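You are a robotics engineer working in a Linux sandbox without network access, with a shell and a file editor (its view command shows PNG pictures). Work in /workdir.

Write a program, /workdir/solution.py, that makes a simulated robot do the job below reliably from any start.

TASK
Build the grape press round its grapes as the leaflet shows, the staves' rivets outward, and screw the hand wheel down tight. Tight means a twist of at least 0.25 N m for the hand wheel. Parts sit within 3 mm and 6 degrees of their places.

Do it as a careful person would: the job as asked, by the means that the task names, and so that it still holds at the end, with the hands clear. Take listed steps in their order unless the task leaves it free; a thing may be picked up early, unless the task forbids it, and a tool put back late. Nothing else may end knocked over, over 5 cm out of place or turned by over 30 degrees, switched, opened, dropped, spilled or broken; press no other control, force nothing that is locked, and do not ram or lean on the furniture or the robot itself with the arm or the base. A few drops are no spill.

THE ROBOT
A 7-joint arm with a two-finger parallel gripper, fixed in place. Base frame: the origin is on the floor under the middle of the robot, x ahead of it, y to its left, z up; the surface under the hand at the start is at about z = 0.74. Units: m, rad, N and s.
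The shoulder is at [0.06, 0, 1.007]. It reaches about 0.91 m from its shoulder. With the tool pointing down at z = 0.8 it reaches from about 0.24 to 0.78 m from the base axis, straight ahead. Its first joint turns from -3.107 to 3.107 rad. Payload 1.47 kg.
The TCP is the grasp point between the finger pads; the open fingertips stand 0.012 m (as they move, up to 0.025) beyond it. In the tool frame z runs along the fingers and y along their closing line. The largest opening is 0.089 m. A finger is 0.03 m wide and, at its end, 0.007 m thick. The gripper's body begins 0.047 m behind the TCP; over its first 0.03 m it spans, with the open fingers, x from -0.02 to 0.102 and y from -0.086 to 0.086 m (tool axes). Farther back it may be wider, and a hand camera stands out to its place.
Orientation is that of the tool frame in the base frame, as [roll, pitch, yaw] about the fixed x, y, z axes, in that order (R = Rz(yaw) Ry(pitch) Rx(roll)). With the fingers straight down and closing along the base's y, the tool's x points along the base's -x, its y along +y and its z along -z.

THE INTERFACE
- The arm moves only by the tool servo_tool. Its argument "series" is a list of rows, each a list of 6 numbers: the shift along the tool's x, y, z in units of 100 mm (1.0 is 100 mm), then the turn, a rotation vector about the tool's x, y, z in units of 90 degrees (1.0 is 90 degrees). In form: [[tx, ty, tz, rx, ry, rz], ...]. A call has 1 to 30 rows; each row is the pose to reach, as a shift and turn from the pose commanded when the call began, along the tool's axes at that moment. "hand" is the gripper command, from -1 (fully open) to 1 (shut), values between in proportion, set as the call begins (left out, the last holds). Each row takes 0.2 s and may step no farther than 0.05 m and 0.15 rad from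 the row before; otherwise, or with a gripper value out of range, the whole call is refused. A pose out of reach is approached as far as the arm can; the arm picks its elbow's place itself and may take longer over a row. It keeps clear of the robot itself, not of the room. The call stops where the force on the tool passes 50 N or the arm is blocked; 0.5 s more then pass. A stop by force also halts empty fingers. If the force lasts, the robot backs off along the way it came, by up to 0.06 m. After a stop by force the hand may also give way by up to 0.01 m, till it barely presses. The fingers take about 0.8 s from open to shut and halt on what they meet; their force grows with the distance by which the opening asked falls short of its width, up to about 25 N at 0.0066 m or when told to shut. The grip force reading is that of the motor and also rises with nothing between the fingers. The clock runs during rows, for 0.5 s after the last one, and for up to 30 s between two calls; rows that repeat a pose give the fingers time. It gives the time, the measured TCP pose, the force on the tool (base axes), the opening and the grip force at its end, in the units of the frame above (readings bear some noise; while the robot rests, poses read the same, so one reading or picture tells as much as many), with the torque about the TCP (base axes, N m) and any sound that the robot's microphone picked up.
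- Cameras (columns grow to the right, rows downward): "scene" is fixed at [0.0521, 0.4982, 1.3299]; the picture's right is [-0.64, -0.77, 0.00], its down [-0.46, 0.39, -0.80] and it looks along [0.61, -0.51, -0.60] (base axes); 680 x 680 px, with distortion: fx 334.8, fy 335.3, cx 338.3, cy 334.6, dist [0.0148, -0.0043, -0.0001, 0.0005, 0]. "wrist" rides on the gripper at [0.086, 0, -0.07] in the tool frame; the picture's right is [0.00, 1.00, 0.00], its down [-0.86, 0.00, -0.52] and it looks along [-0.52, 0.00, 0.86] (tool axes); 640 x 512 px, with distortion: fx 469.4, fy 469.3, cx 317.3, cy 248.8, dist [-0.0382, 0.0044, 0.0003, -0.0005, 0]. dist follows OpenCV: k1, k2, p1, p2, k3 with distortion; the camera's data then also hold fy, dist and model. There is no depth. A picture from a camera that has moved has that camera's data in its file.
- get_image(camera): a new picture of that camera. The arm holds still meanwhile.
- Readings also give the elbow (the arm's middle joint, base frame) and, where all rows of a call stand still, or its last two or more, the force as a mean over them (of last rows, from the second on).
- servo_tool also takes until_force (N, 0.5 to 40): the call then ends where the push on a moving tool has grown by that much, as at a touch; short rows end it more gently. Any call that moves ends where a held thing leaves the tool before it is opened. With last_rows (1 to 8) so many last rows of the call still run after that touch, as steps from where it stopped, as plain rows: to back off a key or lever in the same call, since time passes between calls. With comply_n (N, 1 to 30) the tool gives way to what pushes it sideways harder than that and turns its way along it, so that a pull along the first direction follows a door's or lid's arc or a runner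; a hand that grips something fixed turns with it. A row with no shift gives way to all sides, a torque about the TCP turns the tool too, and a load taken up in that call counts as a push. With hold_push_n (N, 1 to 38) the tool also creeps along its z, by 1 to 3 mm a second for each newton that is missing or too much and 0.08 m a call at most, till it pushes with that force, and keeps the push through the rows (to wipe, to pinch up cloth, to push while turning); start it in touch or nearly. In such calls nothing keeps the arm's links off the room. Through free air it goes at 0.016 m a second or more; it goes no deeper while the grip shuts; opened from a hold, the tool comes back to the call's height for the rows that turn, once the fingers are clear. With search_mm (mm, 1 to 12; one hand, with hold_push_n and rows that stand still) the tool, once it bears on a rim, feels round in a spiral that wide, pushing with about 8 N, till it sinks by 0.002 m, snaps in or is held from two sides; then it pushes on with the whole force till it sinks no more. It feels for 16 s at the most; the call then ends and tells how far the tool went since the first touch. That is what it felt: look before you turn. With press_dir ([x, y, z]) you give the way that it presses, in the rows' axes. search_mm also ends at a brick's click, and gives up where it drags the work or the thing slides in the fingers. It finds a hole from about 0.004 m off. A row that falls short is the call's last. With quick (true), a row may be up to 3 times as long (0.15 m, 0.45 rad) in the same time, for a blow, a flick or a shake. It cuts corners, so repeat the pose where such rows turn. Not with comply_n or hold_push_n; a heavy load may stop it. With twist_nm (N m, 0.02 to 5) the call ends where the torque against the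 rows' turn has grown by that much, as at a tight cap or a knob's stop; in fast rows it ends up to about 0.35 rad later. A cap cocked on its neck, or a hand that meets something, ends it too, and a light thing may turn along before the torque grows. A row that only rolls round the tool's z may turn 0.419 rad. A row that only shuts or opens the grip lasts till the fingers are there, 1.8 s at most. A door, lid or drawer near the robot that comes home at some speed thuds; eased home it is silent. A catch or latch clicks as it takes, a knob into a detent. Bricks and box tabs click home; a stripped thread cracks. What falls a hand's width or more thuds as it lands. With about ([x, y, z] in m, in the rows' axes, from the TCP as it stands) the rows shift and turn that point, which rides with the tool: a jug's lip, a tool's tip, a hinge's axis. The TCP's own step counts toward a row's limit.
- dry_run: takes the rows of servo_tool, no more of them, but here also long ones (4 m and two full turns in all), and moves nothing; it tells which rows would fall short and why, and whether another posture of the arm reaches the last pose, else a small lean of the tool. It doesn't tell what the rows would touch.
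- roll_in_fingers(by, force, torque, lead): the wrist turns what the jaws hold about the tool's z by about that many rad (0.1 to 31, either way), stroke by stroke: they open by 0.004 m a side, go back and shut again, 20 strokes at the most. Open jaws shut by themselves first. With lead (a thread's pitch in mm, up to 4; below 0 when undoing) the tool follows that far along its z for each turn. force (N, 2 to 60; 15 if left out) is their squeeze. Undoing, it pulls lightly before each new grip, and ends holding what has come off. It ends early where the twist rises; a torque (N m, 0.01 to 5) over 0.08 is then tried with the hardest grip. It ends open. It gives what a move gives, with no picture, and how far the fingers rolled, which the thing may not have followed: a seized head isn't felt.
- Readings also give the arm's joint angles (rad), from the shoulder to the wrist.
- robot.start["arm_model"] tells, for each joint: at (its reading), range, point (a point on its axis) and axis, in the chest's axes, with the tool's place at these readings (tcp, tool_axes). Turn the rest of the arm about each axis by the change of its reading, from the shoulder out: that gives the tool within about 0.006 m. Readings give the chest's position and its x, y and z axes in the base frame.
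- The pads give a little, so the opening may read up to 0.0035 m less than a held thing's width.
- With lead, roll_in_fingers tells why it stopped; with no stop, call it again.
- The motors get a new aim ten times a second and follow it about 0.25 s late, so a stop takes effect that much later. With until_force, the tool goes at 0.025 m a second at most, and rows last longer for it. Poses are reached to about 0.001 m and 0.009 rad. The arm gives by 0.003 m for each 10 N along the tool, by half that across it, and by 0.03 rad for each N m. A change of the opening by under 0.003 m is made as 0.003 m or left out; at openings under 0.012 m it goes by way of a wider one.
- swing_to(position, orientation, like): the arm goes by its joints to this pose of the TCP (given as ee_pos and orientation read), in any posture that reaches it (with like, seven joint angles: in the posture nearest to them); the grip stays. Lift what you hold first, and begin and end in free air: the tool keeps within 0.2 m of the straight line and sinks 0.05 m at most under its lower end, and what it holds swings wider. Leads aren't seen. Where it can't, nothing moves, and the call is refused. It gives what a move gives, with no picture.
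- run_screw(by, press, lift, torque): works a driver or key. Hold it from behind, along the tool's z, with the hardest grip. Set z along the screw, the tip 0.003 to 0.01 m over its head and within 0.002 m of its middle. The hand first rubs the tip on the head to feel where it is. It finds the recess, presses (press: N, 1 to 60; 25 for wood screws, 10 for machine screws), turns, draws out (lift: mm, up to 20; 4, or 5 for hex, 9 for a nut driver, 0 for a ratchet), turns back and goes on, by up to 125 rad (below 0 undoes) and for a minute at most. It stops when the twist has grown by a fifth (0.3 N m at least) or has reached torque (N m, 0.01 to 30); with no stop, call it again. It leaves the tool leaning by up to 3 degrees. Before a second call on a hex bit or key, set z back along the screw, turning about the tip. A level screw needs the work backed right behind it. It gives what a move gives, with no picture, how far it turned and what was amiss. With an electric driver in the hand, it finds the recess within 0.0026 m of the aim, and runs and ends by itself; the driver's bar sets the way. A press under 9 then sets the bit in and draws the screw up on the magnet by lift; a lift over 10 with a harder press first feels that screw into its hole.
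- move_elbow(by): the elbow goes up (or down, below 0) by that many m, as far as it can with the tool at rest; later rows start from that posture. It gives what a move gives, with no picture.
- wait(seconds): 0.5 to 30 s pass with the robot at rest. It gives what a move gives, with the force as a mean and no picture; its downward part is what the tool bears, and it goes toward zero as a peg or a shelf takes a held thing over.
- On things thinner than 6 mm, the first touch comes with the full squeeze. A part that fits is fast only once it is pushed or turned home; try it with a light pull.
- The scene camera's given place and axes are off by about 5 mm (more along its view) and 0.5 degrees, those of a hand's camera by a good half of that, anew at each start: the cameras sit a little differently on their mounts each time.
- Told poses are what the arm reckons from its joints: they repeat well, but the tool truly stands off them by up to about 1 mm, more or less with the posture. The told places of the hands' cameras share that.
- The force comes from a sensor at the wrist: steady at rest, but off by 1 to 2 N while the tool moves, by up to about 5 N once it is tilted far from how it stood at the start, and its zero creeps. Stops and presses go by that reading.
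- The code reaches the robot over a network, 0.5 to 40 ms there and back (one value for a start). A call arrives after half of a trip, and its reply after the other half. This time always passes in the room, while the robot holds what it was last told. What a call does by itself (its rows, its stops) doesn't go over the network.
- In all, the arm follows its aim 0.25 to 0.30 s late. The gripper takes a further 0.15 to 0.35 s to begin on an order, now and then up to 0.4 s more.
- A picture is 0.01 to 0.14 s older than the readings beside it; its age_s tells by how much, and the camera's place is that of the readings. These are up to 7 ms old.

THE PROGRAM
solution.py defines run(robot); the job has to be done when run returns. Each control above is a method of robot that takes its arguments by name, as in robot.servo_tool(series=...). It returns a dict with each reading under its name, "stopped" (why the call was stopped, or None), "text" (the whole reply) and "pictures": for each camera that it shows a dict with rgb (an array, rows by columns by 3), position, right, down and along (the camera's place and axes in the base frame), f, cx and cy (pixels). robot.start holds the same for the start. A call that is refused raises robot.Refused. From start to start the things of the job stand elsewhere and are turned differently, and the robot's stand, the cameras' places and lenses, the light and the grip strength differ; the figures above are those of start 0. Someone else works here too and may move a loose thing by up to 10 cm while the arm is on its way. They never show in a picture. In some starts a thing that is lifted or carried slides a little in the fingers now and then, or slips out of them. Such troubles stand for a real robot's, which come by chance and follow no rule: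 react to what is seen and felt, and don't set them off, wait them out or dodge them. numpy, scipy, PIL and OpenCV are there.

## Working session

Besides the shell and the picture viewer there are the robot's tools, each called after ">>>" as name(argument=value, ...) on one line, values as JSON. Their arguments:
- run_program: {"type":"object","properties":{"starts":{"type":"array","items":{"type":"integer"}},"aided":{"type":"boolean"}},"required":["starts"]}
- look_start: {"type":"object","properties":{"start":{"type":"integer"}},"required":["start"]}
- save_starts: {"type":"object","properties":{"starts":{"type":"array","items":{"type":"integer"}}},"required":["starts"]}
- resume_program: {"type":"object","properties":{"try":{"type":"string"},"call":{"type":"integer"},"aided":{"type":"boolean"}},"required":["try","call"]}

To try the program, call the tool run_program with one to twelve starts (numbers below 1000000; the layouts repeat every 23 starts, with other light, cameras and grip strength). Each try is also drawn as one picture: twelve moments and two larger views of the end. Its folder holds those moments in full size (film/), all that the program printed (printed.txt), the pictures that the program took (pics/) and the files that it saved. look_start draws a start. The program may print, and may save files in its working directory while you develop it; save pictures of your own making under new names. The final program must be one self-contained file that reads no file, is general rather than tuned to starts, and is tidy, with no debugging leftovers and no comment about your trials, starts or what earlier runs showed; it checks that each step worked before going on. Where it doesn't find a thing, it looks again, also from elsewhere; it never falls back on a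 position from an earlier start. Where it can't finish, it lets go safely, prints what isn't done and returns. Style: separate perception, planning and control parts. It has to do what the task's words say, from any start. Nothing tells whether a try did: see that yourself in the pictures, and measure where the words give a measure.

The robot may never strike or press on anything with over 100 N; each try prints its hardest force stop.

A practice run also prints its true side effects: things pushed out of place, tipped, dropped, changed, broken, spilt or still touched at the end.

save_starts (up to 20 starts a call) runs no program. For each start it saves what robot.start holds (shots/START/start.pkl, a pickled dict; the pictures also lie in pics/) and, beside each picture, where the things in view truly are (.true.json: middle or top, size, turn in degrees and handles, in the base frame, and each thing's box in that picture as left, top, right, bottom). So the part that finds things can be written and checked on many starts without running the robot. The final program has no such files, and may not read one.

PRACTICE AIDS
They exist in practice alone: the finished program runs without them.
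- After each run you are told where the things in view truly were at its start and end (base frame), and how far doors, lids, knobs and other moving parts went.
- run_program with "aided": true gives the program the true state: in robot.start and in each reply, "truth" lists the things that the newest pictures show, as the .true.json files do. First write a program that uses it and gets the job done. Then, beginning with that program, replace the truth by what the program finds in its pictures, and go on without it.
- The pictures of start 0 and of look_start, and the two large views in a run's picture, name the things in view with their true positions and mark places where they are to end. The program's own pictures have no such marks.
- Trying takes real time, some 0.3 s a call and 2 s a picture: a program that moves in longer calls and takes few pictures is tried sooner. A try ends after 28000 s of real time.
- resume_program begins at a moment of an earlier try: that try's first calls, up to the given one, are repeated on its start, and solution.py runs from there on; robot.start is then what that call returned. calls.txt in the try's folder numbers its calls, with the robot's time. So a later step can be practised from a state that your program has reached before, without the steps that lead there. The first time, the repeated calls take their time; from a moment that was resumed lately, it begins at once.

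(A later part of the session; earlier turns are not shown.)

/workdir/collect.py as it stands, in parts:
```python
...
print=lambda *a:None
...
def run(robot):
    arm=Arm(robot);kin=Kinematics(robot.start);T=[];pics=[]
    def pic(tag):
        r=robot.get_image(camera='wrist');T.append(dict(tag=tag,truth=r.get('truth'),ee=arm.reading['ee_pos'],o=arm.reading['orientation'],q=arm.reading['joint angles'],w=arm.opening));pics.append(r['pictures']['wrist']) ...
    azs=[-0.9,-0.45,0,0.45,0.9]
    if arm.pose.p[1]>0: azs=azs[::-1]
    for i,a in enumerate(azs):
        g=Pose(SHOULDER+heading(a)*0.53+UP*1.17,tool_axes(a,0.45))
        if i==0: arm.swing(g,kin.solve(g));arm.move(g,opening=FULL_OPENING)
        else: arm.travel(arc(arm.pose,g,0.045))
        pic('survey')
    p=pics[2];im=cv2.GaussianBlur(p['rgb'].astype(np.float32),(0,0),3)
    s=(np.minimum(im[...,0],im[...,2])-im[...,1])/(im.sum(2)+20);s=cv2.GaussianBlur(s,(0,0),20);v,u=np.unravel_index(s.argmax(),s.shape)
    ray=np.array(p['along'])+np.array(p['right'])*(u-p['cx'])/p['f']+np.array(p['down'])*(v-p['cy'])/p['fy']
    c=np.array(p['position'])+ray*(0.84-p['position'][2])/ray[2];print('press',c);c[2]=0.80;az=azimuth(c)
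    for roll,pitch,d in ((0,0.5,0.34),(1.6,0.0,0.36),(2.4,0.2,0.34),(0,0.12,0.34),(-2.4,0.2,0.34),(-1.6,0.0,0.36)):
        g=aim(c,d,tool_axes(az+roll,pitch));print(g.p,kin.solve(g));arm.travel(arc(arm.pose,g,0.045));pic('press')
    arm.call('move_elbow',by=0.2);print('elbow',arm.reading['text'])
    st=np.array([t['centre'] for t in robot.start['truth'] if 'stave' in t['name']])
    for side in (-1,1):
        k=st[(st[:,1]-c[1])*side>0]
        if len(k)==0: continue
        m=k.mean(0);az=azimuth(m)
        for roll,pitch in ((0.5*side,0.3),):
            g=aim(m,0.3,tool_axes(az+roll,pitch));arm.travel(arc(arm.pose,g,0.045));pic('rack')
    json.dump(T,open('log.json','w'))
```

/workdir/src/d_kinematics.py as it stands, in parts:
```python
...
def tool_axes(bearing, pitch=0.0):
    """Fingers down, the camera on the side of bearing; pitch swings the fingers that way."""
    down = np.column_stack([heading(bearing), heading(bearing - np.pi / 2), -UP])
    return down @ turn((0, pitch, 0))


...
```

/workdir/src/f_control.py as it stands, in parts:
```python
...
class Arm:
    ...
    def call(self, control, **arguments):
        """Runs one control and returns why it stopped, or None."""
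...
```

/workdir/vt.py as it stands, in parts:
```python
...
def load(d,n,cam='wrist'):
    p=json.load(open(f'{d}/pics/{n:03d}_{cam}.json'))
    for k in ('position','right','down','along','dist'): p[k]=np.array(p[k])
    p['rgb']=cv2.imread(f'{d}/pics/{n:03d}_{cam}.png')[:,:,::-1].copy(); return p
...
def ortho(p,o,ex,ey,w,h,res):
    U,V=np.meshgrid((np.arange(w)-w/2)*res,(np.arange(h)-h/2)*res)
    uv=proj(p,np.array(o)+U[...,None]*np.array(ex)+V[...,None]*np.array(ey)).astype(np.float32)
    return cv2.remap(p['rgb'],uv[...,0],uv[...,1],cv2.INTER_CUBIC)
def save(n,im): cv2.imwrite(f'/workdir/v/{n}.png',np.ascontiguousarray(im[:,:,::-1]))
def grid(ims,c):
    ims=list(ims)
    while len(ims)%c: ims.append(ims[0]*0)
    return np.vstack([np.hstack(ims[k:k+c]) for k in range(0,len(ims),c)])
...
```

View /workdir/v/a.png

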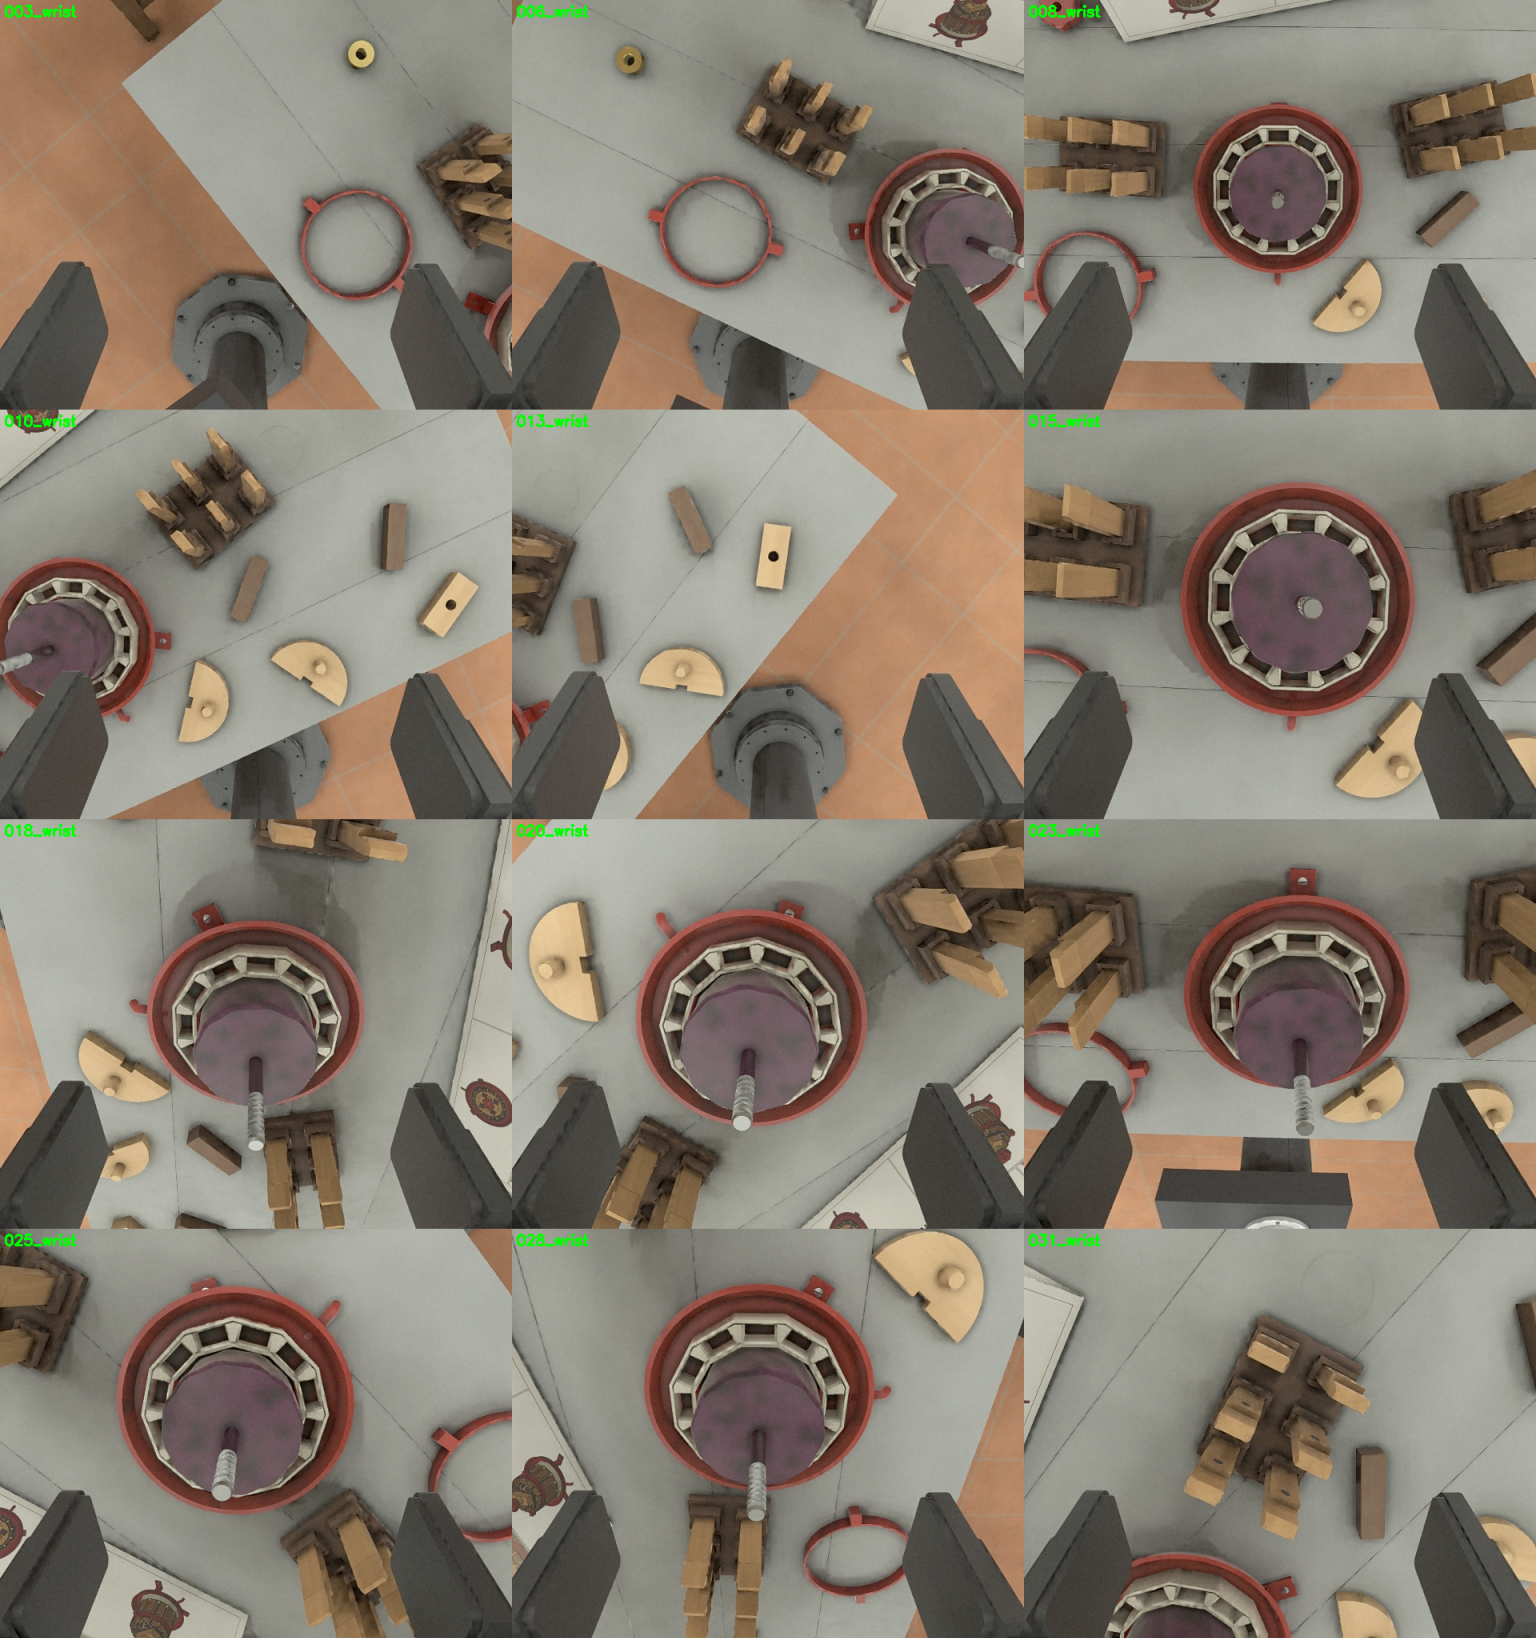

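```bash
cd /workdir && python3 - <<'E'
s=open('collect.py').read()
s=s.replace("azs=[-0.9,-0.45,0,0.45,0.9]","azs=list(np.linspace(-0.8,0.8,9))").replace("tool_axes(a,0.45))","tool_axes(a,(0.8,0.4)[i%2]))").replace("p=pics[2]","p=pics[4]")
s=s.replace("    arm.call('move_elbow',by=0.2);print('elbow',arm.reading['text'])\n","")
open('collect.py','w').write(s)
E
cat src/a_geometry.py src/d_kinematics.py src/f_control.py collect.py > solution.py; rm -rf runs/005_start0 runs/011_start0 runs/012_start0; df -h . | tail -1
```

```text
/dev/vda        252G  1.7G   80G   3% /
```

>>> run_program(starts=[25,26,27,28,29,30,31,32,33,34,35,36], aided=true)

```text
start 25: the program ran to its end; ended at 49 s after 35 calls; force stops 0; side effects: none; picture: runs/015_start25/film.png
truly, at the start (base frame, m): oak stave middle [0.582, 0.28, 0.807], turned 114.0 degrees; oak stave middle [0.602, 0.235, 0.807], turned 114.0 degrees; oak stave middle [0.622, 0.189, 0.807], turned 114.0 degrees; oak stave middle [0.635, 0.304, 0.807], turned 114.0 degrees; oak stave middle [0.655, 0.258, 0.807], turned 114.0 degrees; oak stave middle [0.675, 0.212, 0.807], turned 114.0 degrees; oak stave middle [0.537, -0.108, 0.807], turned -89.0 degrees; oak stave middle [0.538, -0.158, 0.807], turned -89.0 degrees; oak stave middle [0.538, -0.208, 0.807], turned -89.0 degrees; oak stave middle [0.595, -0.107, 0.807], turned -89.0 degrees; oak stave middle [0.596, -0.157, 0.807], turned -89.0 degrees; oak stave middle [0.596, -0.207, 0.807], turned -89.0 degrees; press hoop middle [0.43, 0.291, 0.748], turned -90.0 degrees; half plate middle [0.37, -0.023, 0.758], turned -118.0 degrees; dark block middle [0.408, -0.21, 0.752], turned -19.0 degrees; half plate middle [0.402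, -0.134, 0.758], turned -96.0 degrees
truly, at the end (base frame, m): oak stave middle [0.582, 0.28, 0.807], turned 114.0 degrees; oak stave middle [0.602, 0.235, 0.807], turned 114.0 degrees; oak stave middle [0.622, 0.189, 0.807], turned 114.0 degrees; oak stave middle [0.635, 0.304, 0.807], turned 114.0 degrees; oak stave middle [0.655, 0.258, 0.807], turned 114.0 degrees; oak stave middle [0.675, 0.212, 0.807], turned 114.0 degrees; oak stave middle [0.537, -0.108, 0.807], turned -89.0 degrees; oak stave middle [0.538, -0.158, 0.807], turned -89.0 degrees; oak stave middle [0.538, -0.208, 0.807], turned -89.0 degrees; oak stave middle [0.595, -0.107, 0.807], turned -89.0 degrees; oak stave middle [0.596, -0.157, 0.807], turned -89.0 degrees; oak stave middle [0.596, -0.207, 0.807], turned -89.0 degrees; press hoop middle [0.43, 0.291, 0.748], turned -90.0 degrees; half plate middle [0.37, -0.023, 0.758], turned -118.0 degrees; dark block middle [0.408, -0.21, 0.752], turned -19.0 degrees; half plate middle [0.402, -0.134, 0.758], turned -96.0 degrees

start 26: the program ran to its end; ended at 49 s after 35 calls; force stops 0; side effects: none; picture: runs/015_start26/film.png
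truly, at the start (base frame, m): oak stave middle [0.583, 0.214, 0.807], turned 64.0 degrees; oak stave middle [0.561, 0.169, 0.807], turned 64.0 degrees; oak stave middle [0.539, 0.124, 0.807], turned 64.0 degrees; oak stave middle [0.635, 0.188, 0.807], turned 64.0 degrees; oak stave middle [0.613, 0.143, 0.807], turned 64.0 degrees; oak stave middle [0.591, 0.099, 0.807], turned 64.0 degrees; oak stave middle [0.53, -0.225, 0.807], turned -70.0 degrees; oak stave middle [0.547, -0.272, 0.807], turned -70.0 degrees; oak stave middle [0.564, -0.319, 0.807], turned -70.0 degrees; oak stave middle [0.585, -0.206, 0.807], turned -70.0 degrees; oak stave middle [0.602, -0.253, 0.807], turned -70.0 degrees; oak stave middle [0.619, -0.3, 0.807], turned -70.0 degrees; press hoop middle [0.328, 0.227, 0.748], turned -99.0 degrees; half plate middle [0.345, -0.133, 0.758], turned 130.0 degrees; dark block middle [0.301, -0.332, 0.752], turned -122.0 degrees; half plate middle [0.407, -0.325, 0.758], turned 175.0 degrees
truly, at the end (base frame, m): oak stave middle [0.583, 0.214, 0.807], turned 64.0 degrees; oak stave middle [0.561, 0.169, 0.807], turned 64.0 degrees; oak stave middle [0.539, 0.124, 0.807], turned 64.0 degrees; oak stave middle [0.635, 0.188, 0.807], turned 64.0 degrees; oak stave middle [0.613, 0.143, 0.807], turned 64.0 degrees; oak stave middle [0.591, 0.099, 0.807], turned 64.0 degrees; oak stave middle [0.53, -0.225, 0.807], turned -70.0 degrees; oak stave middle [0.547, -0.272, 0.807], turned -70.0 degrees; oak stave middle [0.585, -0.206, 0.807], turned -70.0 degrees; oak stave middle [0.602, -0.253, 0.807], turned -70.0 degrees; press hoop middle [0.328, 0.227, 0.748], turned -99.0 degrees; half plate middle [0.345, -0.133, 0.758], turned 130.0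 degrees; dark block middle [0.301, -0.332, 0.752], turned -122.0 degrees; half plate middle [0.407, -0.325, 0.758], turned 175.0 degrees; dark block middle [0.425, -0.53, 0.752], turned 58.0 degrees; brass collar middle [0.511, 0.285, 0.747], turned -32.0 degrees

start 27: the program ran to its end; ended at 50 s after 35 calls; force stops 0; side effects: none; picture: runs/015_start27/film.png
truly, at the start (base frame, m): oak stave middle [0.495, 0.426, 0.807], turned 99.0 degrees; oak stave middle [0.502, 0.376, 0.807], turned 99.0 degrees; oak stave middle [0.51, 0.327, 0.807], turned 99.0 degrees; oak stave middle [0.552, 0.435, 0.807], turned 99.0 degrees; oak stave middle [0.56, 0.385, 0.807], turned 99.0 degrees; oak stave middle [0.567, 0.336, 0.807], turned 99.0 degrees; oak stave middle [0.535, 0.085, 0.807], turned -89.0 degrees; oak stave middle [0.536, 0.035, 0.807], turned -89.0 degrees; oak stave middle [0.536, -0.015, 0.807], turned -89.0 degrees; oak stave middle [0.593, 0.086, 0.807], turned -89.0 degrees; oak stave middle [0.594, 0.036, 0.807], turned -89.0 degrees; oak stave middle [0.594, -0.014, 0.807], turned -89.0 degrees; press hoop middle [0.326, 0.443, 0.748], turned -163.0 degrees; half plate middle [0.341, 0.088, 0.758], turned 94.0 degrees; dark block middle [0.351, -0.195, 0.752], turned -64.0 degrees; half plate middle [0.359, -0.024, 0.758], turned 84.0 degrees
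truly, at the end (base frame, m): oak stave middle [0.495, 0.426, 0.807], turned 99.0 degrees; oak stave middle [0.502, 0.376, 0.807], turned 99.0 degrees; oak stave middle [0.51, 0.327, 0.807], turned 99.0 degrees; oak stave middle [0.552, 0.435, 0.807], turned 99.0 degrees; oak stave middle [0.56, 0.385, 0.807], turned 99.0 degrees; oak stave middle [0.567, 0.336, 0.807], turned 99.0 degrees; oak stave middle [0.535, 0.085, 0.807], turned -89.0 degrees; oak stave middle [0.536, 0.035, 0.807], turned -89.0 degrees; oak stave middle [0.536, -0.015, 0.807], turned -89.0 degrees; oak stave middle [0.593, 0.086, 0.807], turned -89.0 degrees; oak stave middle [0.594, 0.036, 0.807], turned -89.0 degrees; oak stave middle [0.594, -0.014, 0.807], turned -89.0 degrees; press hoop middle [0.326, 0.443, 0.748], turned -163.0 degrees; half plate middle [0.341, 0.088, 0.758], turned 94.0 degrees; dark block middle [0.351, -0.195, 0.752], turned -64.0 degrees; half plate middle [0.359, -0.024, 0.758], turned 84.0 degrees

start 28: the program ran to its end; ended at 49 s after 35 calls; force stops 0; side effects: none; picture: runs/015_start28/film.png
truly, at the start (base frame, m): oak stave middle [0.692, 0.345, 0.807], turned 59.0 degrees; oak stave middle [0.666, 0.303, 0.807], turned 59.0 degrees; oak stave middle [0.64, 0.26, 0.807], turned 59.0 degrees; oak stave middle [0.741, 0.315, 0.807], turned 59.0 degrees; oak stave middle [0.715, 0.273, 0.807], turned 59.0 degrees; oak stave middle [0.69, 0.23, 0.807], turned 59.0 degrees; oak stave middle [0.642, -0.108, 0.807], turned -88.0 degrees; oak stave middle [0.643, -0.158, 0.807], turned -88.0 degrees; oak stave middle [0.645, -0.208, 0.807], turned -88.0 degrees; oak stave middle [0.7, -0.106, 0.807], turned -88.0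 degrees; oak stave middle [0.701, -0.156, 0.807], turned -88.0 degrees; oak stave middle [0.703, -0.206, 0.807], turned -88.0 degrees; press hoop middle [0.486, 0.283, 0.748], turned -85.0 degrees; half plate middle [0.459, -0.059, 0.758], turned 157.0 degrees; dark block middle [0.536, -0.194, 0.752], turned -56.0 degrees; half plate middle [0.557, -0.368, 0.758], turned 15.0 degrees
truly, at the end (base frame, m): oak stave middle [0.692, 0.345, 0.807], turned 59.0 degrees; oak stave middle [0.666, 0.303, 0.807], turned 59.0 degrees; oak stave middle [0.64, 0.26, 0.807], turned 59.0 degrees; oak stave middle [0.741, 0.315, 0.807], turned 59.0 degrees; oak stave middle [0.715, 0.273, 0.807], turned 59.0 degrees; oak stave middle [0.69, 0.23, 0.807], turned 59.0 degrees; oak stave middle [0.642, -0.108, 0.807], turned -88.0 degrees; oak stave middle [0.643, -0.158, 0.807], turned -88.0 degrees; oak stave middle [0.645, -0.208, 0.807], turned -88.0 degrees; oak stave middle [0.7, -0.106, 0.807], turned -88.0 degrees; oak stave middle [0.701, -0.156, 0.807], turned -88.0 degrees; oak stave middle [0.703, -0.206, 0.807], turned -88.0 degrees; press hoop middle [0.486, 0.283, 0.748], turned -85.0 degrees; half plate middle [0.459, -0.059, 0.758], turned 157.0 degrees; dark block middle [0.536, -0.194, 0.752], turned -56.0 degrees; half plate middle [0.557, -0.368, 0.758], turned 15.0 degrees

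start 29: the program ran to its end; ended at 48 s after 35 calls; force stops 0; side effects: none; picture: runs/015_start29/film.png
truly, at the start (base frame, m): oak stave middle [0.517, 0.454, 0.807], turned 94.0 degrees; oak stave middle [0.521, 0.404, 0.807], turned 94.0 degrees; oak stave middle [0.524, 0.354, 0.807], turned 94.0 degrees; oak stave middle [0.575, 0.458, 0.807], turned 94.0 degrees; oak stave middle [0.579, 0.408, 0.807], turned 94.0 degrees; oak stave middle [0.582, 0.359, 0.807], turned 94.0 degrees; oak stave middle [0.462, 0.003, 0.807], turned -102.0 degrees; oak stave middle [0.452, -0.046, 0.807], turned -102.0 degrees; oak stave middle [0.441, -0.095, 0.807], turned -102.0 degrees; oak stave middle [0.519, -0.01, 0.807], turned -102.0 degrees; oak stave middle [0.508, -0.059, 0.807], turned -102.0 degrees; oak stave middle [0.497, -0.107, 0.807], turned -102.0 degrees; press hoop middle [0.354, 0.382, 0.748], turned 16.0 degrees; half plate middle [0.316, -0.018, 0.758], turned -115.0 degrees; dark block middle [0.582, -0.022, 0.752], turned 84.0 degrees; half plate middle [0.392, -0.375, 0.758], turned 118.0 degrees
truly, at the end (base frame, m): oak stave middle [0.517, 0.454, 0.807], turned 94.0 degrees; oak stave middle [0.521, 0.404, 0.807], turned 94.0 degrees; oak stave middle [0.524, 0.354, 0.807], turned 94.0 degrees; oak stave middle [0.575, 0.458, 0.807], turned 94.0 degrees; oak stave middle [0.579, 0.408, 0.807], turned 94.0 degrees; oak stave middle [0.582, 0.359, 0.807], turned 94.0 degrees; oak stave middle [0.462, 0.003, 0.807], turned -102.0 degrees; oak stave middle [0.452, -0.046, 0.807], turned -102.0 degrees; oak stave middle [0.441, -0.095, 0.807], turned -102.0 degrees; oak stave middle [0.519, -0.01, 0.807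], turned -102.0 degrees; oak stave middle [0.508, -0.059, 0.807], turned -102.0 degrees; oak stave middle [0.497, -0.107, 0.807], turned -102.0 degrees; press hoop middle [0.354, 0.382, 0.748], turned 16.0 degrees; half plate middle [0.316, -0.018, 0.758], turned -115.0 degrees; dark block middle [0.582, -0.022, 0.752], turned 84.0 degrees; half plate middle [0.392, -0.375, 0.758], turned 118.0 degrees

start 30: the program ran to its end; ended at 49 s after 35 calls; force stops 0; side effects: none; picture: runs/015_start30/film.png
truly, at the start (base frame, m): oak stave middle [0.602, 0.229, 0.807], turned 90.0 degrees; oak stave middle [0.602, 0.179, 0.807], turned 90.0 degrees; oak stave middle [0.602, 0.129, 0.807], turned 90.0 degrees; oak stave middle [0.66, 0.229, 0.807], turned 90.0 degrees; oak stave middle [0.66, 0.179, 0.807], turned 90.0 degrees; oak stave middle [0.66, 0.129, 0.807], turned 90.0 degrees; oak stave middle [0.634, -0.207, 0.807], turned -103.0 degrees; oak stave middle [0.622, -0.256, 0.807], turned -103.0 degrees; oak stave middle [0.611, -0.305, 0.807], turned -103.0 degrees; oak stave middle [0.69, -0.221, 0.807], turned -103.0 degrees; oak stave middle [0.679, -0.269, 0.807], turned -103.0 degrees; oak stave middle [0.667, -0.318, 0.807], turned -103.0 degrees; press hoop middle [0.439, 0.24, 0.748], turned -163.0 degrees; half plate middle [0.44, -0.148, 0.758], turned -93.0 degrees; dark block middle [0.526, -0.295, 0.752], turned 65.0 degrees; half plate middle [0.398, -0.269, 0.758], turned 112.0 degrees
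truly, at the end (base frame, m): oak stave middle [0.602, 0.229, 0.807], turned 90.0 degrees; oak stave middle [0.602, 0.179, 0.807], turned 90.0 degrees; oak stave middle [0.602, 0.129, 0.807], turned 90.0 degrees; oak stave middle [0.66, 0.229, 0.807], turned 90.0 degrees; oak stave middle [0.66, 0.179, 0.807], turned 90.0 degrees; oak stave middle [0.66, 0.129, 0.807], turned 90.0 degrees; oak stave middle [0.634, -0.207, 0.807], turned -103.0 degrees; oak stave middle [0.622, -0.256, 0.807], turned -103.0 degrees; oak stave middle [0.611, -0.305, 0.807], turned -103.0 degrees; oak stave middle [0.69, -0.221, 0.807], turned -103.0 degrees; oak stave middle [0.679, -0.269, 0.807], turned -103.0 degrees; oak stave middle [0.667, -0.318, 0.807], turned -103.0 degrees; press hoop middle [0.439, 0.24, 0.748], turned -163.0 degrees; half plate middle [0.44, -0.148, 0.758], turned -93.0 degrees; dark block middle [0.526, -0.295, 0.752], turned 65.0 degrees; half plate middle [0.398, -0.269, 0.758], turned 112.0 degrees

start 31: the program ran to its end; ended at 49 s after 35 calls; force stops 0; side effects: none; picture: runs/015_start31/film.png
truly, at the start (base frame, m): oak stave middle [0.629, 0.368, 0.807], turned 82.0 degrees; oak stave middle [0.621, 0.318, 0.807], turned 82.0 degrees; oak stave middle [0.614, 0.269, 0.807], turned 82.0 degrees; oak stave middle [0.686, 0.359, 0.807], turned 82.0 degrees; oak stave middle [0.679, 0.31, 0.807], turned 82.0 degrees; oak stave middle [0.671, 0.26, 0.807], turned 82.0 degrees; oak stave middle [0.63, -0.002, 0.807], turned -103.0 degrees; oak stave middle [0.619, -0.05, 0.807], turned -103.0 degrees; oak stave middle [0.608, -0.099, 0.807], turned -103.0 degrees; oak stave middle [0.687, -0.015, 0.807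], turned -103.0 degrees; oak stave middle [0.676, -0.063, 0.807], turned -103.0 degrees; oak stave middle [0.665, -0.112, 0.807], turned -103.0 degrees; press hoop middle [0.408, 0.261, 0.748], turned 127.0 degrees; half plate middle [0.497, -0.088, 0.758], turned 76.0 degrees; dark block middle [0.395, -0.087, 0.752], turned -96.0 degrees; half plate middle [0.476, -0.216, 0.758], turned -22.0 degrees
truly, at the end (base frame, m): oak stave middle [0.629, 0.368, 0.807], turned 82.0 degrees; oak stave middle [0.621, 0.318, 0.807], turned 82.0 degrees; oak stave middle [0.614, 0.269, 0.807], turned 82.0 degrees; oak stave middle [0.686, 0.359, 0.807], turned 82.0 degrees; oak stave middle [0.679, 0.31, 0.807], turned 82.0 degrees; oak stave middle [0.671, 0.26, 0.807], turned 82.0 degrees; oak stave middle [0.63, -0.002, 0.807], turned -103.0 degrees; oak stave middle [0.619, -0.05, 0.807], turned -103.0 degrees; oak stave middle [0.608, -0.099, 0.807], turned -103.0 degrees; oak stave middle [0.687, -0.015, 0.807], turned -103.0 degrees; oak stave middle [0.676, -0.063, 0.807], turned -103.0 degrees; oak stave middle [0.665, -0.112, 0.807], turned -103.0 degrees; press hoop middle [0.408, 0.261, 0.748], turned 127.0 degrees; half plate middle [0.497, -0.088, 0.758], turned 76.0 degrees; dark block middle [0.395, -0.087, 0.752], turned -96.0 degrees; half plate middle [0.476, -0.216, 0.758], turned -22.0 degrees

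start 32: the program ran to its end; ended at 48 s after 35 calls; force stops 0; side effects: none; picture: runs/015_start32/film.png
truly, at the start (base frame, m): oak stave middle [0.613, 0.218, 0.807], turned 102.0 degrees; oak stave middle [0.623, 0.169, 0.807], turned 102.0 degrees; oak stave middle [0.634, 0.12, 0.807], turned 102.0 degrees; oak stave middle [0.67, 0.23, 0.807], turned 102.0 degrees; oak stave middle [0.68, 0.181, 0.807], turned 102.0 degrees; oak stave middle [0.69, 0.132, 0.807], turned 102.0 degrees; oak stave middle [0.669, -0.112, 0.807], turned -96.0 degrees; oak stave middle [0.664, -0.161, 0.807], turned -96.0 degrees; oak stave middle [0.658, -0.211, 0.807], turned -96.0 degrees; oak stave middle [0.726, -0.118, 0.807], turned -96.0 degrees; oak stave middle [0.721, -0.167, 0.807], turned -96.0 degrees; oak stave middle [0.716, -0.217, 0.807], turned -96.0 degrees; press hoop middle [0.486, 0.262, 0.748], turned 92.0 degrees; half plate middle [0.403, -0.188, 0.758], turned 170.0 degrees; dark block middle [0.503, -0.256, 0.752], turned -62.0 degrees; half plate middle [0.498, -0.382, 0.758], turned -110.0 degrees
truly, at the end (base frame, m): oak stave middle [0.613, 0.218, 0.807], turned 102.0 degrees; oak stave middle [0.623, 0.169, 0.807], turned 102.0 degrees; oak stave middle [0.634, 0.12, 0.807], turned 102.0 degrees; oak stave middle [0.67, 0.23, 0.807], turned 102.0 degrees; oak stave middle [0.68, 0.181, 0.807], turned 102.0 degrees; oak stave middle [0.69, 0.132, 0.807], turned 102.0 degrees; oak stave middle [0.669, -0.112, 0.807], turned -96.0 degrees; oak stave middle [0.664, -0.161, 0.807], turned -96.0 degrees; oak stave middle [0.658, -0.211, 0.807], turned -96.0 degrees; oak stave middle [0.726, -0.118, 0.807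], turned -96.0 degrees; oak stave middle [0.721, -0.167, 0.807], turned -96.0 degrees; oak stave middle [0.716, -0.217, 0.807], turned -96.0 degrees; press hoop middle [0.486, 0.262, 0.748], turned 92.0 degrees; half plate middle [0.403, -0.188, 0.758], turned 170.0 degrees; dark block middle [0.503, -0.256, 0.752], turned -62.0 degrees; half plate middle [0.498, -0.382, 0.758], turned -110.0 degrees

start 33: the program ran to its end; ended at 50 s after 35 calls; force stops 0; side effects: none; picture: runs/015_start33/film.png
truly, at the start (base frame, m): oak stave middle [0.59, 0.39, 0.807], turned 76.0 degrees; oak stave middle [0.578, 0.342, 0.807], turned 76.0 degrees; oak stave middle [0.566, 0.293, 0.807], turned 76.0 degrees; oak stave middle [0.646, 0.376, 0.807], turned 76.0 degrees; oak stave middle [0.634, 0.328, 0.807], turned 76.0 degrees; oak stave middle [0.622, 0.279, 0.807], turned 76.0 degrees; oak stave middle [0.628, -0.021, 0.807], turned -121.0 degrees; oak stave middle [0.602, -0.063, 0.807], turned -121.0 degrees; oak stave middle [0.576, -0.106, 0.807], turned -121.0 degrees; oak stave middle [0.677, -0.051, 0.807], turned -121.0 degrees; oak stave middle [0.651, -0.094, 0.807], turned -121.0 degrees; oak stave middle [0.625, -0.136, 0.807], turned -121.0 degrees; press hoop middle [0.415, 0.305, 0.748], turned -104.0 degrees; half plate middle [0.411, 0.015, 0.758], turned 38.0 degrees; dark block middle [0.617, -0.219, 0.752], turned -170.0 degrees; half plate middle [0.407, -0.108, 0.758], turned 79.0 degrees
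truly, at the end (base frame, m): oak stave middle [0.59, 0.39, 0.807], turned 76.0 degrees; oak stave middle [0.578, 0.342, 0.807], turned 76.0 degrees; oak stave middle [0.566, 0.293, 0.807], turned 76.0 degrees; oak stave middle [0.646, 0.376, 0.807], turned 76.0 degrees; oak stave middle [0.634, 0.328, 0.807], turned 76.0 degrees; oak stave middle [0.622, 0.279, 0.807], turned 76.0 degrees; oak stave middle [0.628, -0.021, 0.807], turned -121.0 degrees; oak stave middle [0.602, -0.063, 0.807], turned -121.0 degrees; oak stave middle [0.576, -0.106, 0.807], turned -121.0 degrees; oak stave middle [0.677, -0.051, 0.807], turned -121.0 degrees; oak stave middle [0.651, -0.094, 0.807], turned -121.0 degrees; oak stave middle [0.625, -0.136, 0.807], turned -121.0 degrees; press hoop middle [0.415, 0.305, 0.748], turned -104.0 degrees; half plate middle [0.411, 0.015, 0.758], turned 38.0 degrees; dark block middle [0.617, -0.219, 0.752], turned -170.0 degrees; half plate middle [0.407, -0.108, 0.758], turned 79.0 degrees

start 34: the program ran to its end; ended at 49 s after 35 calls; force stops 0; side effects: none; picture: runs/015_start34/film.png
truly, at the start (base frame, m): oak stave middle [0.621, 0.321, 0.807], turned 100.0 degrees; oak stave middle [0.629, 0.272, 0.807], turned 100.0 degrees; oak stave middle [0.638, 0.222, 0.807], turned 100.0 degrees; oak stave middle [0.678, 0.331, 0.807], turned 100.0 degrees; oak stave middle [0.686, 0.282, 0.807], turned 100.0 degrees; oak stave middle [0.695, 0.232, 0.807], turned 100.0 degrees; oak stave middle [0.637, -0.115, 0.807], turned -57.0 degrees; oak stave middle [0.665, -0.157, 0.807], turned -57.0 degrees; oak stave middle [0.692, -0.199, 0.807], turned -57.0 degrees; oak stave middle [0.686, -0.083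, 0.807], turned -57.0 degrees; oak stave middle [0.713, -0.125, 0.807], turned -57.0 degrees; oak stave middle [0.741, -0.167, 0.807], turned -57.0 degrees; press hoop middle [0.492, 0.33, 0.748], turned 93.0 degrees; half plate middle [0.443, -0.082, 0.758], turned 7.0 degrees; dark block middle [0.619, -0.37, 0.752], turned 128.0 degrees; half plate middle [0.806, -0.335, 0.758], turned -124.0 degrees
truly, at the end (base frame, m): oak stave middle [0.621, 0.321, 0.807], turned 100.0 degrees; oak stave middle [0.629, 0.272, 0.807], turned 100.0 degrees; oak stave middle [0.638, 0.222, 0.807], turned 100.0 degrees; oak stave middle [0.678, 0.331, 0.807], turned 100.0 degrees; oak stave middle [0.686, 0.282, 0.807], turned 100.0 degrees; oak stave middle [0.695, 0.232, 0.807], turned 100.0 degrees; oak stave middle [0.637, -0.115, 0.807], turned -57.0 degrees; oak stave middle [0.665, -0.157, 0.807], turned -57.0 degrees; oak stave middle [0.692, -0.199, 0.807], turned -57.0 degrees; oak stave middle [0.686, -0.083, 0.807], turned -57.0 degrees; oak stave middle [0.713, -0.125, 0.807], turned -57.0 degrees; oak stave middle [0.741, -0.167, 0.807], turned -57.0 degrees; press hoop middle [0.492, 0.33, 0.748], turned 93.0 degrees; half plate middle [0.443, -0.082, 0.758], turned 7.0 degrees; dark block middle [0.619, -0.37, 0.752], turned 128.0 degrees; half plate middle [0.806, -0.335, 0.758], turned -124.0 degrees

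start 35: the program ran to its end; ended at 49 s after 35 calls; force stops 0; side effects: none; picture: runs/015_start35/film.png
truly, at the start (base frame, m): oak stave middle [0.639, 0.224, 0.807], turned 63.0 degrees; oak stave middle [0.616, 0.179, 0.807], turned 63.0 degrees; oak stave middle [0.594, 0.135, 0.807], turned 63.0 degrees; oak stave middle [0.691, 0.197, 0.807], turned 63.0 degrees; oak stave middle [0.668, 0.153, 0.807], turned 63.0 degrees; oak stave middle [0.645, 0.108, 0.807], turned 63.0 degrees; oak stave middle [0.597, -0.227, 0.807], turned -63.0 degrees; oak stave middle [0.619, -0.272, 0.807], turned -63.0 degrees; oak stave middle [0.641, -0.317, 0.807], turned -63.0 degrees; oak stave middle [0.649, -0.201, 0.807], turned -63.0 degrees; oak stave middle [0.671, -0.246, 0.807], turned -63.0 degrees; oak stave middle [0.693, -0.291, 0.807], turned -63.0 degrees; press hoop middle [0.392, 0.161, 0.748], turned 79.0 degrees; half plate middle [0.397, -0.111, 0.758], turned -104.0 degrees; dark block middle [0.563, -0.418, 0.752], turned -85.0 degrees; half plate middle [0.435, -0.275, 0.758], turned -141.0 degrees
truly, at the end (base frame, m): oak stave middle [0.639, 0.224, 0.807], turned 63.0 degrees; oak stave middle [0.616, 0.179, 0.807], turned 63.0 degrees; oak stave middle [0.594, 0.135, 0.807], turned 63.0 degrees; oak stave middle [0.691, 0.197, 0.807], turned 63.0 degrees; oak stave middle [0.668, 0.153, 0.807], turned 63.0 degrees; oak stave middle [0.645, 0.108, 0.807], turned 63.0 degrees; oak stave middle [0.597, -0.227, 0.807], turned -63.0 degrees; oak stave middle [0.619, -0.272, 0.807], turned -63.0 degrees; oak stave middle [0.641, -0.317, 0.807], turned -63.0 degrees; oak stave middle [0.649, -0.201, 0.807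], turned -63.0 degrees; oak stave middle [0.671, -0.246, 0.807], turned -63.0 degrees; oak stave middle [0.693, -0.291, 0.807], turned -63.0 degrees; press hoop middle [0.392, 0.161, 0.748], turned 79.0 degrees; half plate middle [0.397, -0.111, 0.758], turned -104.0 degrees; dark block middle [0.563, -0.418, 0.752], turned -85.0 degrees; half plate middle [0.435, -0.275, 0.758], turned -141.0 degrees

start 36: the program ran to its end; ended at 49 s after 35 calls; force stops 0; side effects: none; picture: runs/015_start36/film.png
truly, at the start (base frame, m): oak stave middle [0.603, 0.339, 0.807], turned 72.0 degrees; oak stave middle [0.588, 0.291, 0.807], turned 72.0 degrees; oak stave middle [0.573, 0.244, 0.807], turned 72.0 degrees; oak stave middle [0.659, 0.321, 0.807], turned 72.0 degrees; oak stave middle [0.643, 0.274, 0.807], turned 72.0 degrees; oak stave middle [0.628, 0.226, 0.807], turned 72.0 degrees; oak stave middle [0.621, -0.094, 0.807], turned -94.0 degrees; oak stave middle [0.617, -0.144, 0.807], turned -94.0 degrees; oak stave middle [0.614, -0.194, 0.807], turned -94.0 degrees; oak stave middle [0.679, -0.098, 0.807], turned -94.0 degrees; oak stave middle [0.675, -0.148, 0.807], turned -94.0 degrees; oak stave middle [0.672, -0.198, 0.807], turned -94.0 degrees; press hoop middle [0.419, 0.312, 0.748], turned -170.0 degrees; half plate middle [0.41, -0.007, 0.758], turned 148.0 degrees; dark block middle [0.67, -0.336, 0.752], turned 43.0 degrees; half plate middle [0.464, -0.201, 0.758], turned 85.0 degrees
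truly, at the end (base frame, m): oak stave middle [0.603, 0.339, 0.807], turned 72.0 degrees; oak stave middle [0.588, 0.291, 0.807], turned 72.0 degrees; oak stave middle [0.573, 0.244, 0.807], turned 72.0 degrees; oak stave middle [0.659, 0.321, 0.807], turned 72.0 degrees; oak stave middle [0.643, 0.274, 0.807], turned 72.0 degrees; oak stave middle [0.628, 0.226, 0.807], turned 72.0 degrees; oak stave middle [0.621, -0.094, 0.807], turned -94.0 degrees; oak stave middle [0.617, -0.144, 0.807], turned -94.0 degrees; oak stave middle [0.614, -0.194, 0.807], turned -94.0 degrees; oak stave middle [0.679, -0.098, 0.807], turned -94.0 degrees; oak stave middle [0.675, -0.148, 0.807], turned -94.0 degrees; oak stave middle [0.672, -0.198, 0.807], turned -94.0 degrees; press hoop middle [0.419, 0.312, 0.748], turned -170.0 degrees; half plate middle [0.41, -0.007, 0.758], turned 148.0 degrees; dark block middle [0.67, -0.336, 0.752], turned 43.0 degrees; half plate middle [0.464, -0.201, 0.758], turned 85.0 degrees
```

```bash
cd /workdir
python3 - <<'E'
from vt import *
import glob
ims=[]
for s in range(25,37):
    d=f'runs/015_start{s}';ns=[int(f.split('/')[-1][:3]) for f in sorted(glob.glob(d+'/pics/[0-9]*wrist.png'))][1:]
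    acc=[]
    for n in ns[:9]:
        p=load(d,n);p['rgb']=np.maximum(p['rgb'],1);p['rgb'][320:,:150]=0;p['rgb'][320:,490:]=0
        o=ortho(p,[.6,0,.74],[0,-1,0],[-1,0,0],650,400,0.002).astype(np.float32);o[o.min(2)==0]=np.nan;acc.append(o)
    import warnings;warnings.simplefilter('ignore')
    m=np.nan_to_num(np.nanmedian(acc,0)).astype(np.uint8);cv2.putText(m,str(s),(5,20),0,.6,(0,255,0),2);ims.append(m)
save('a',grid(ims,3))
E
```

```text
(no output)
```

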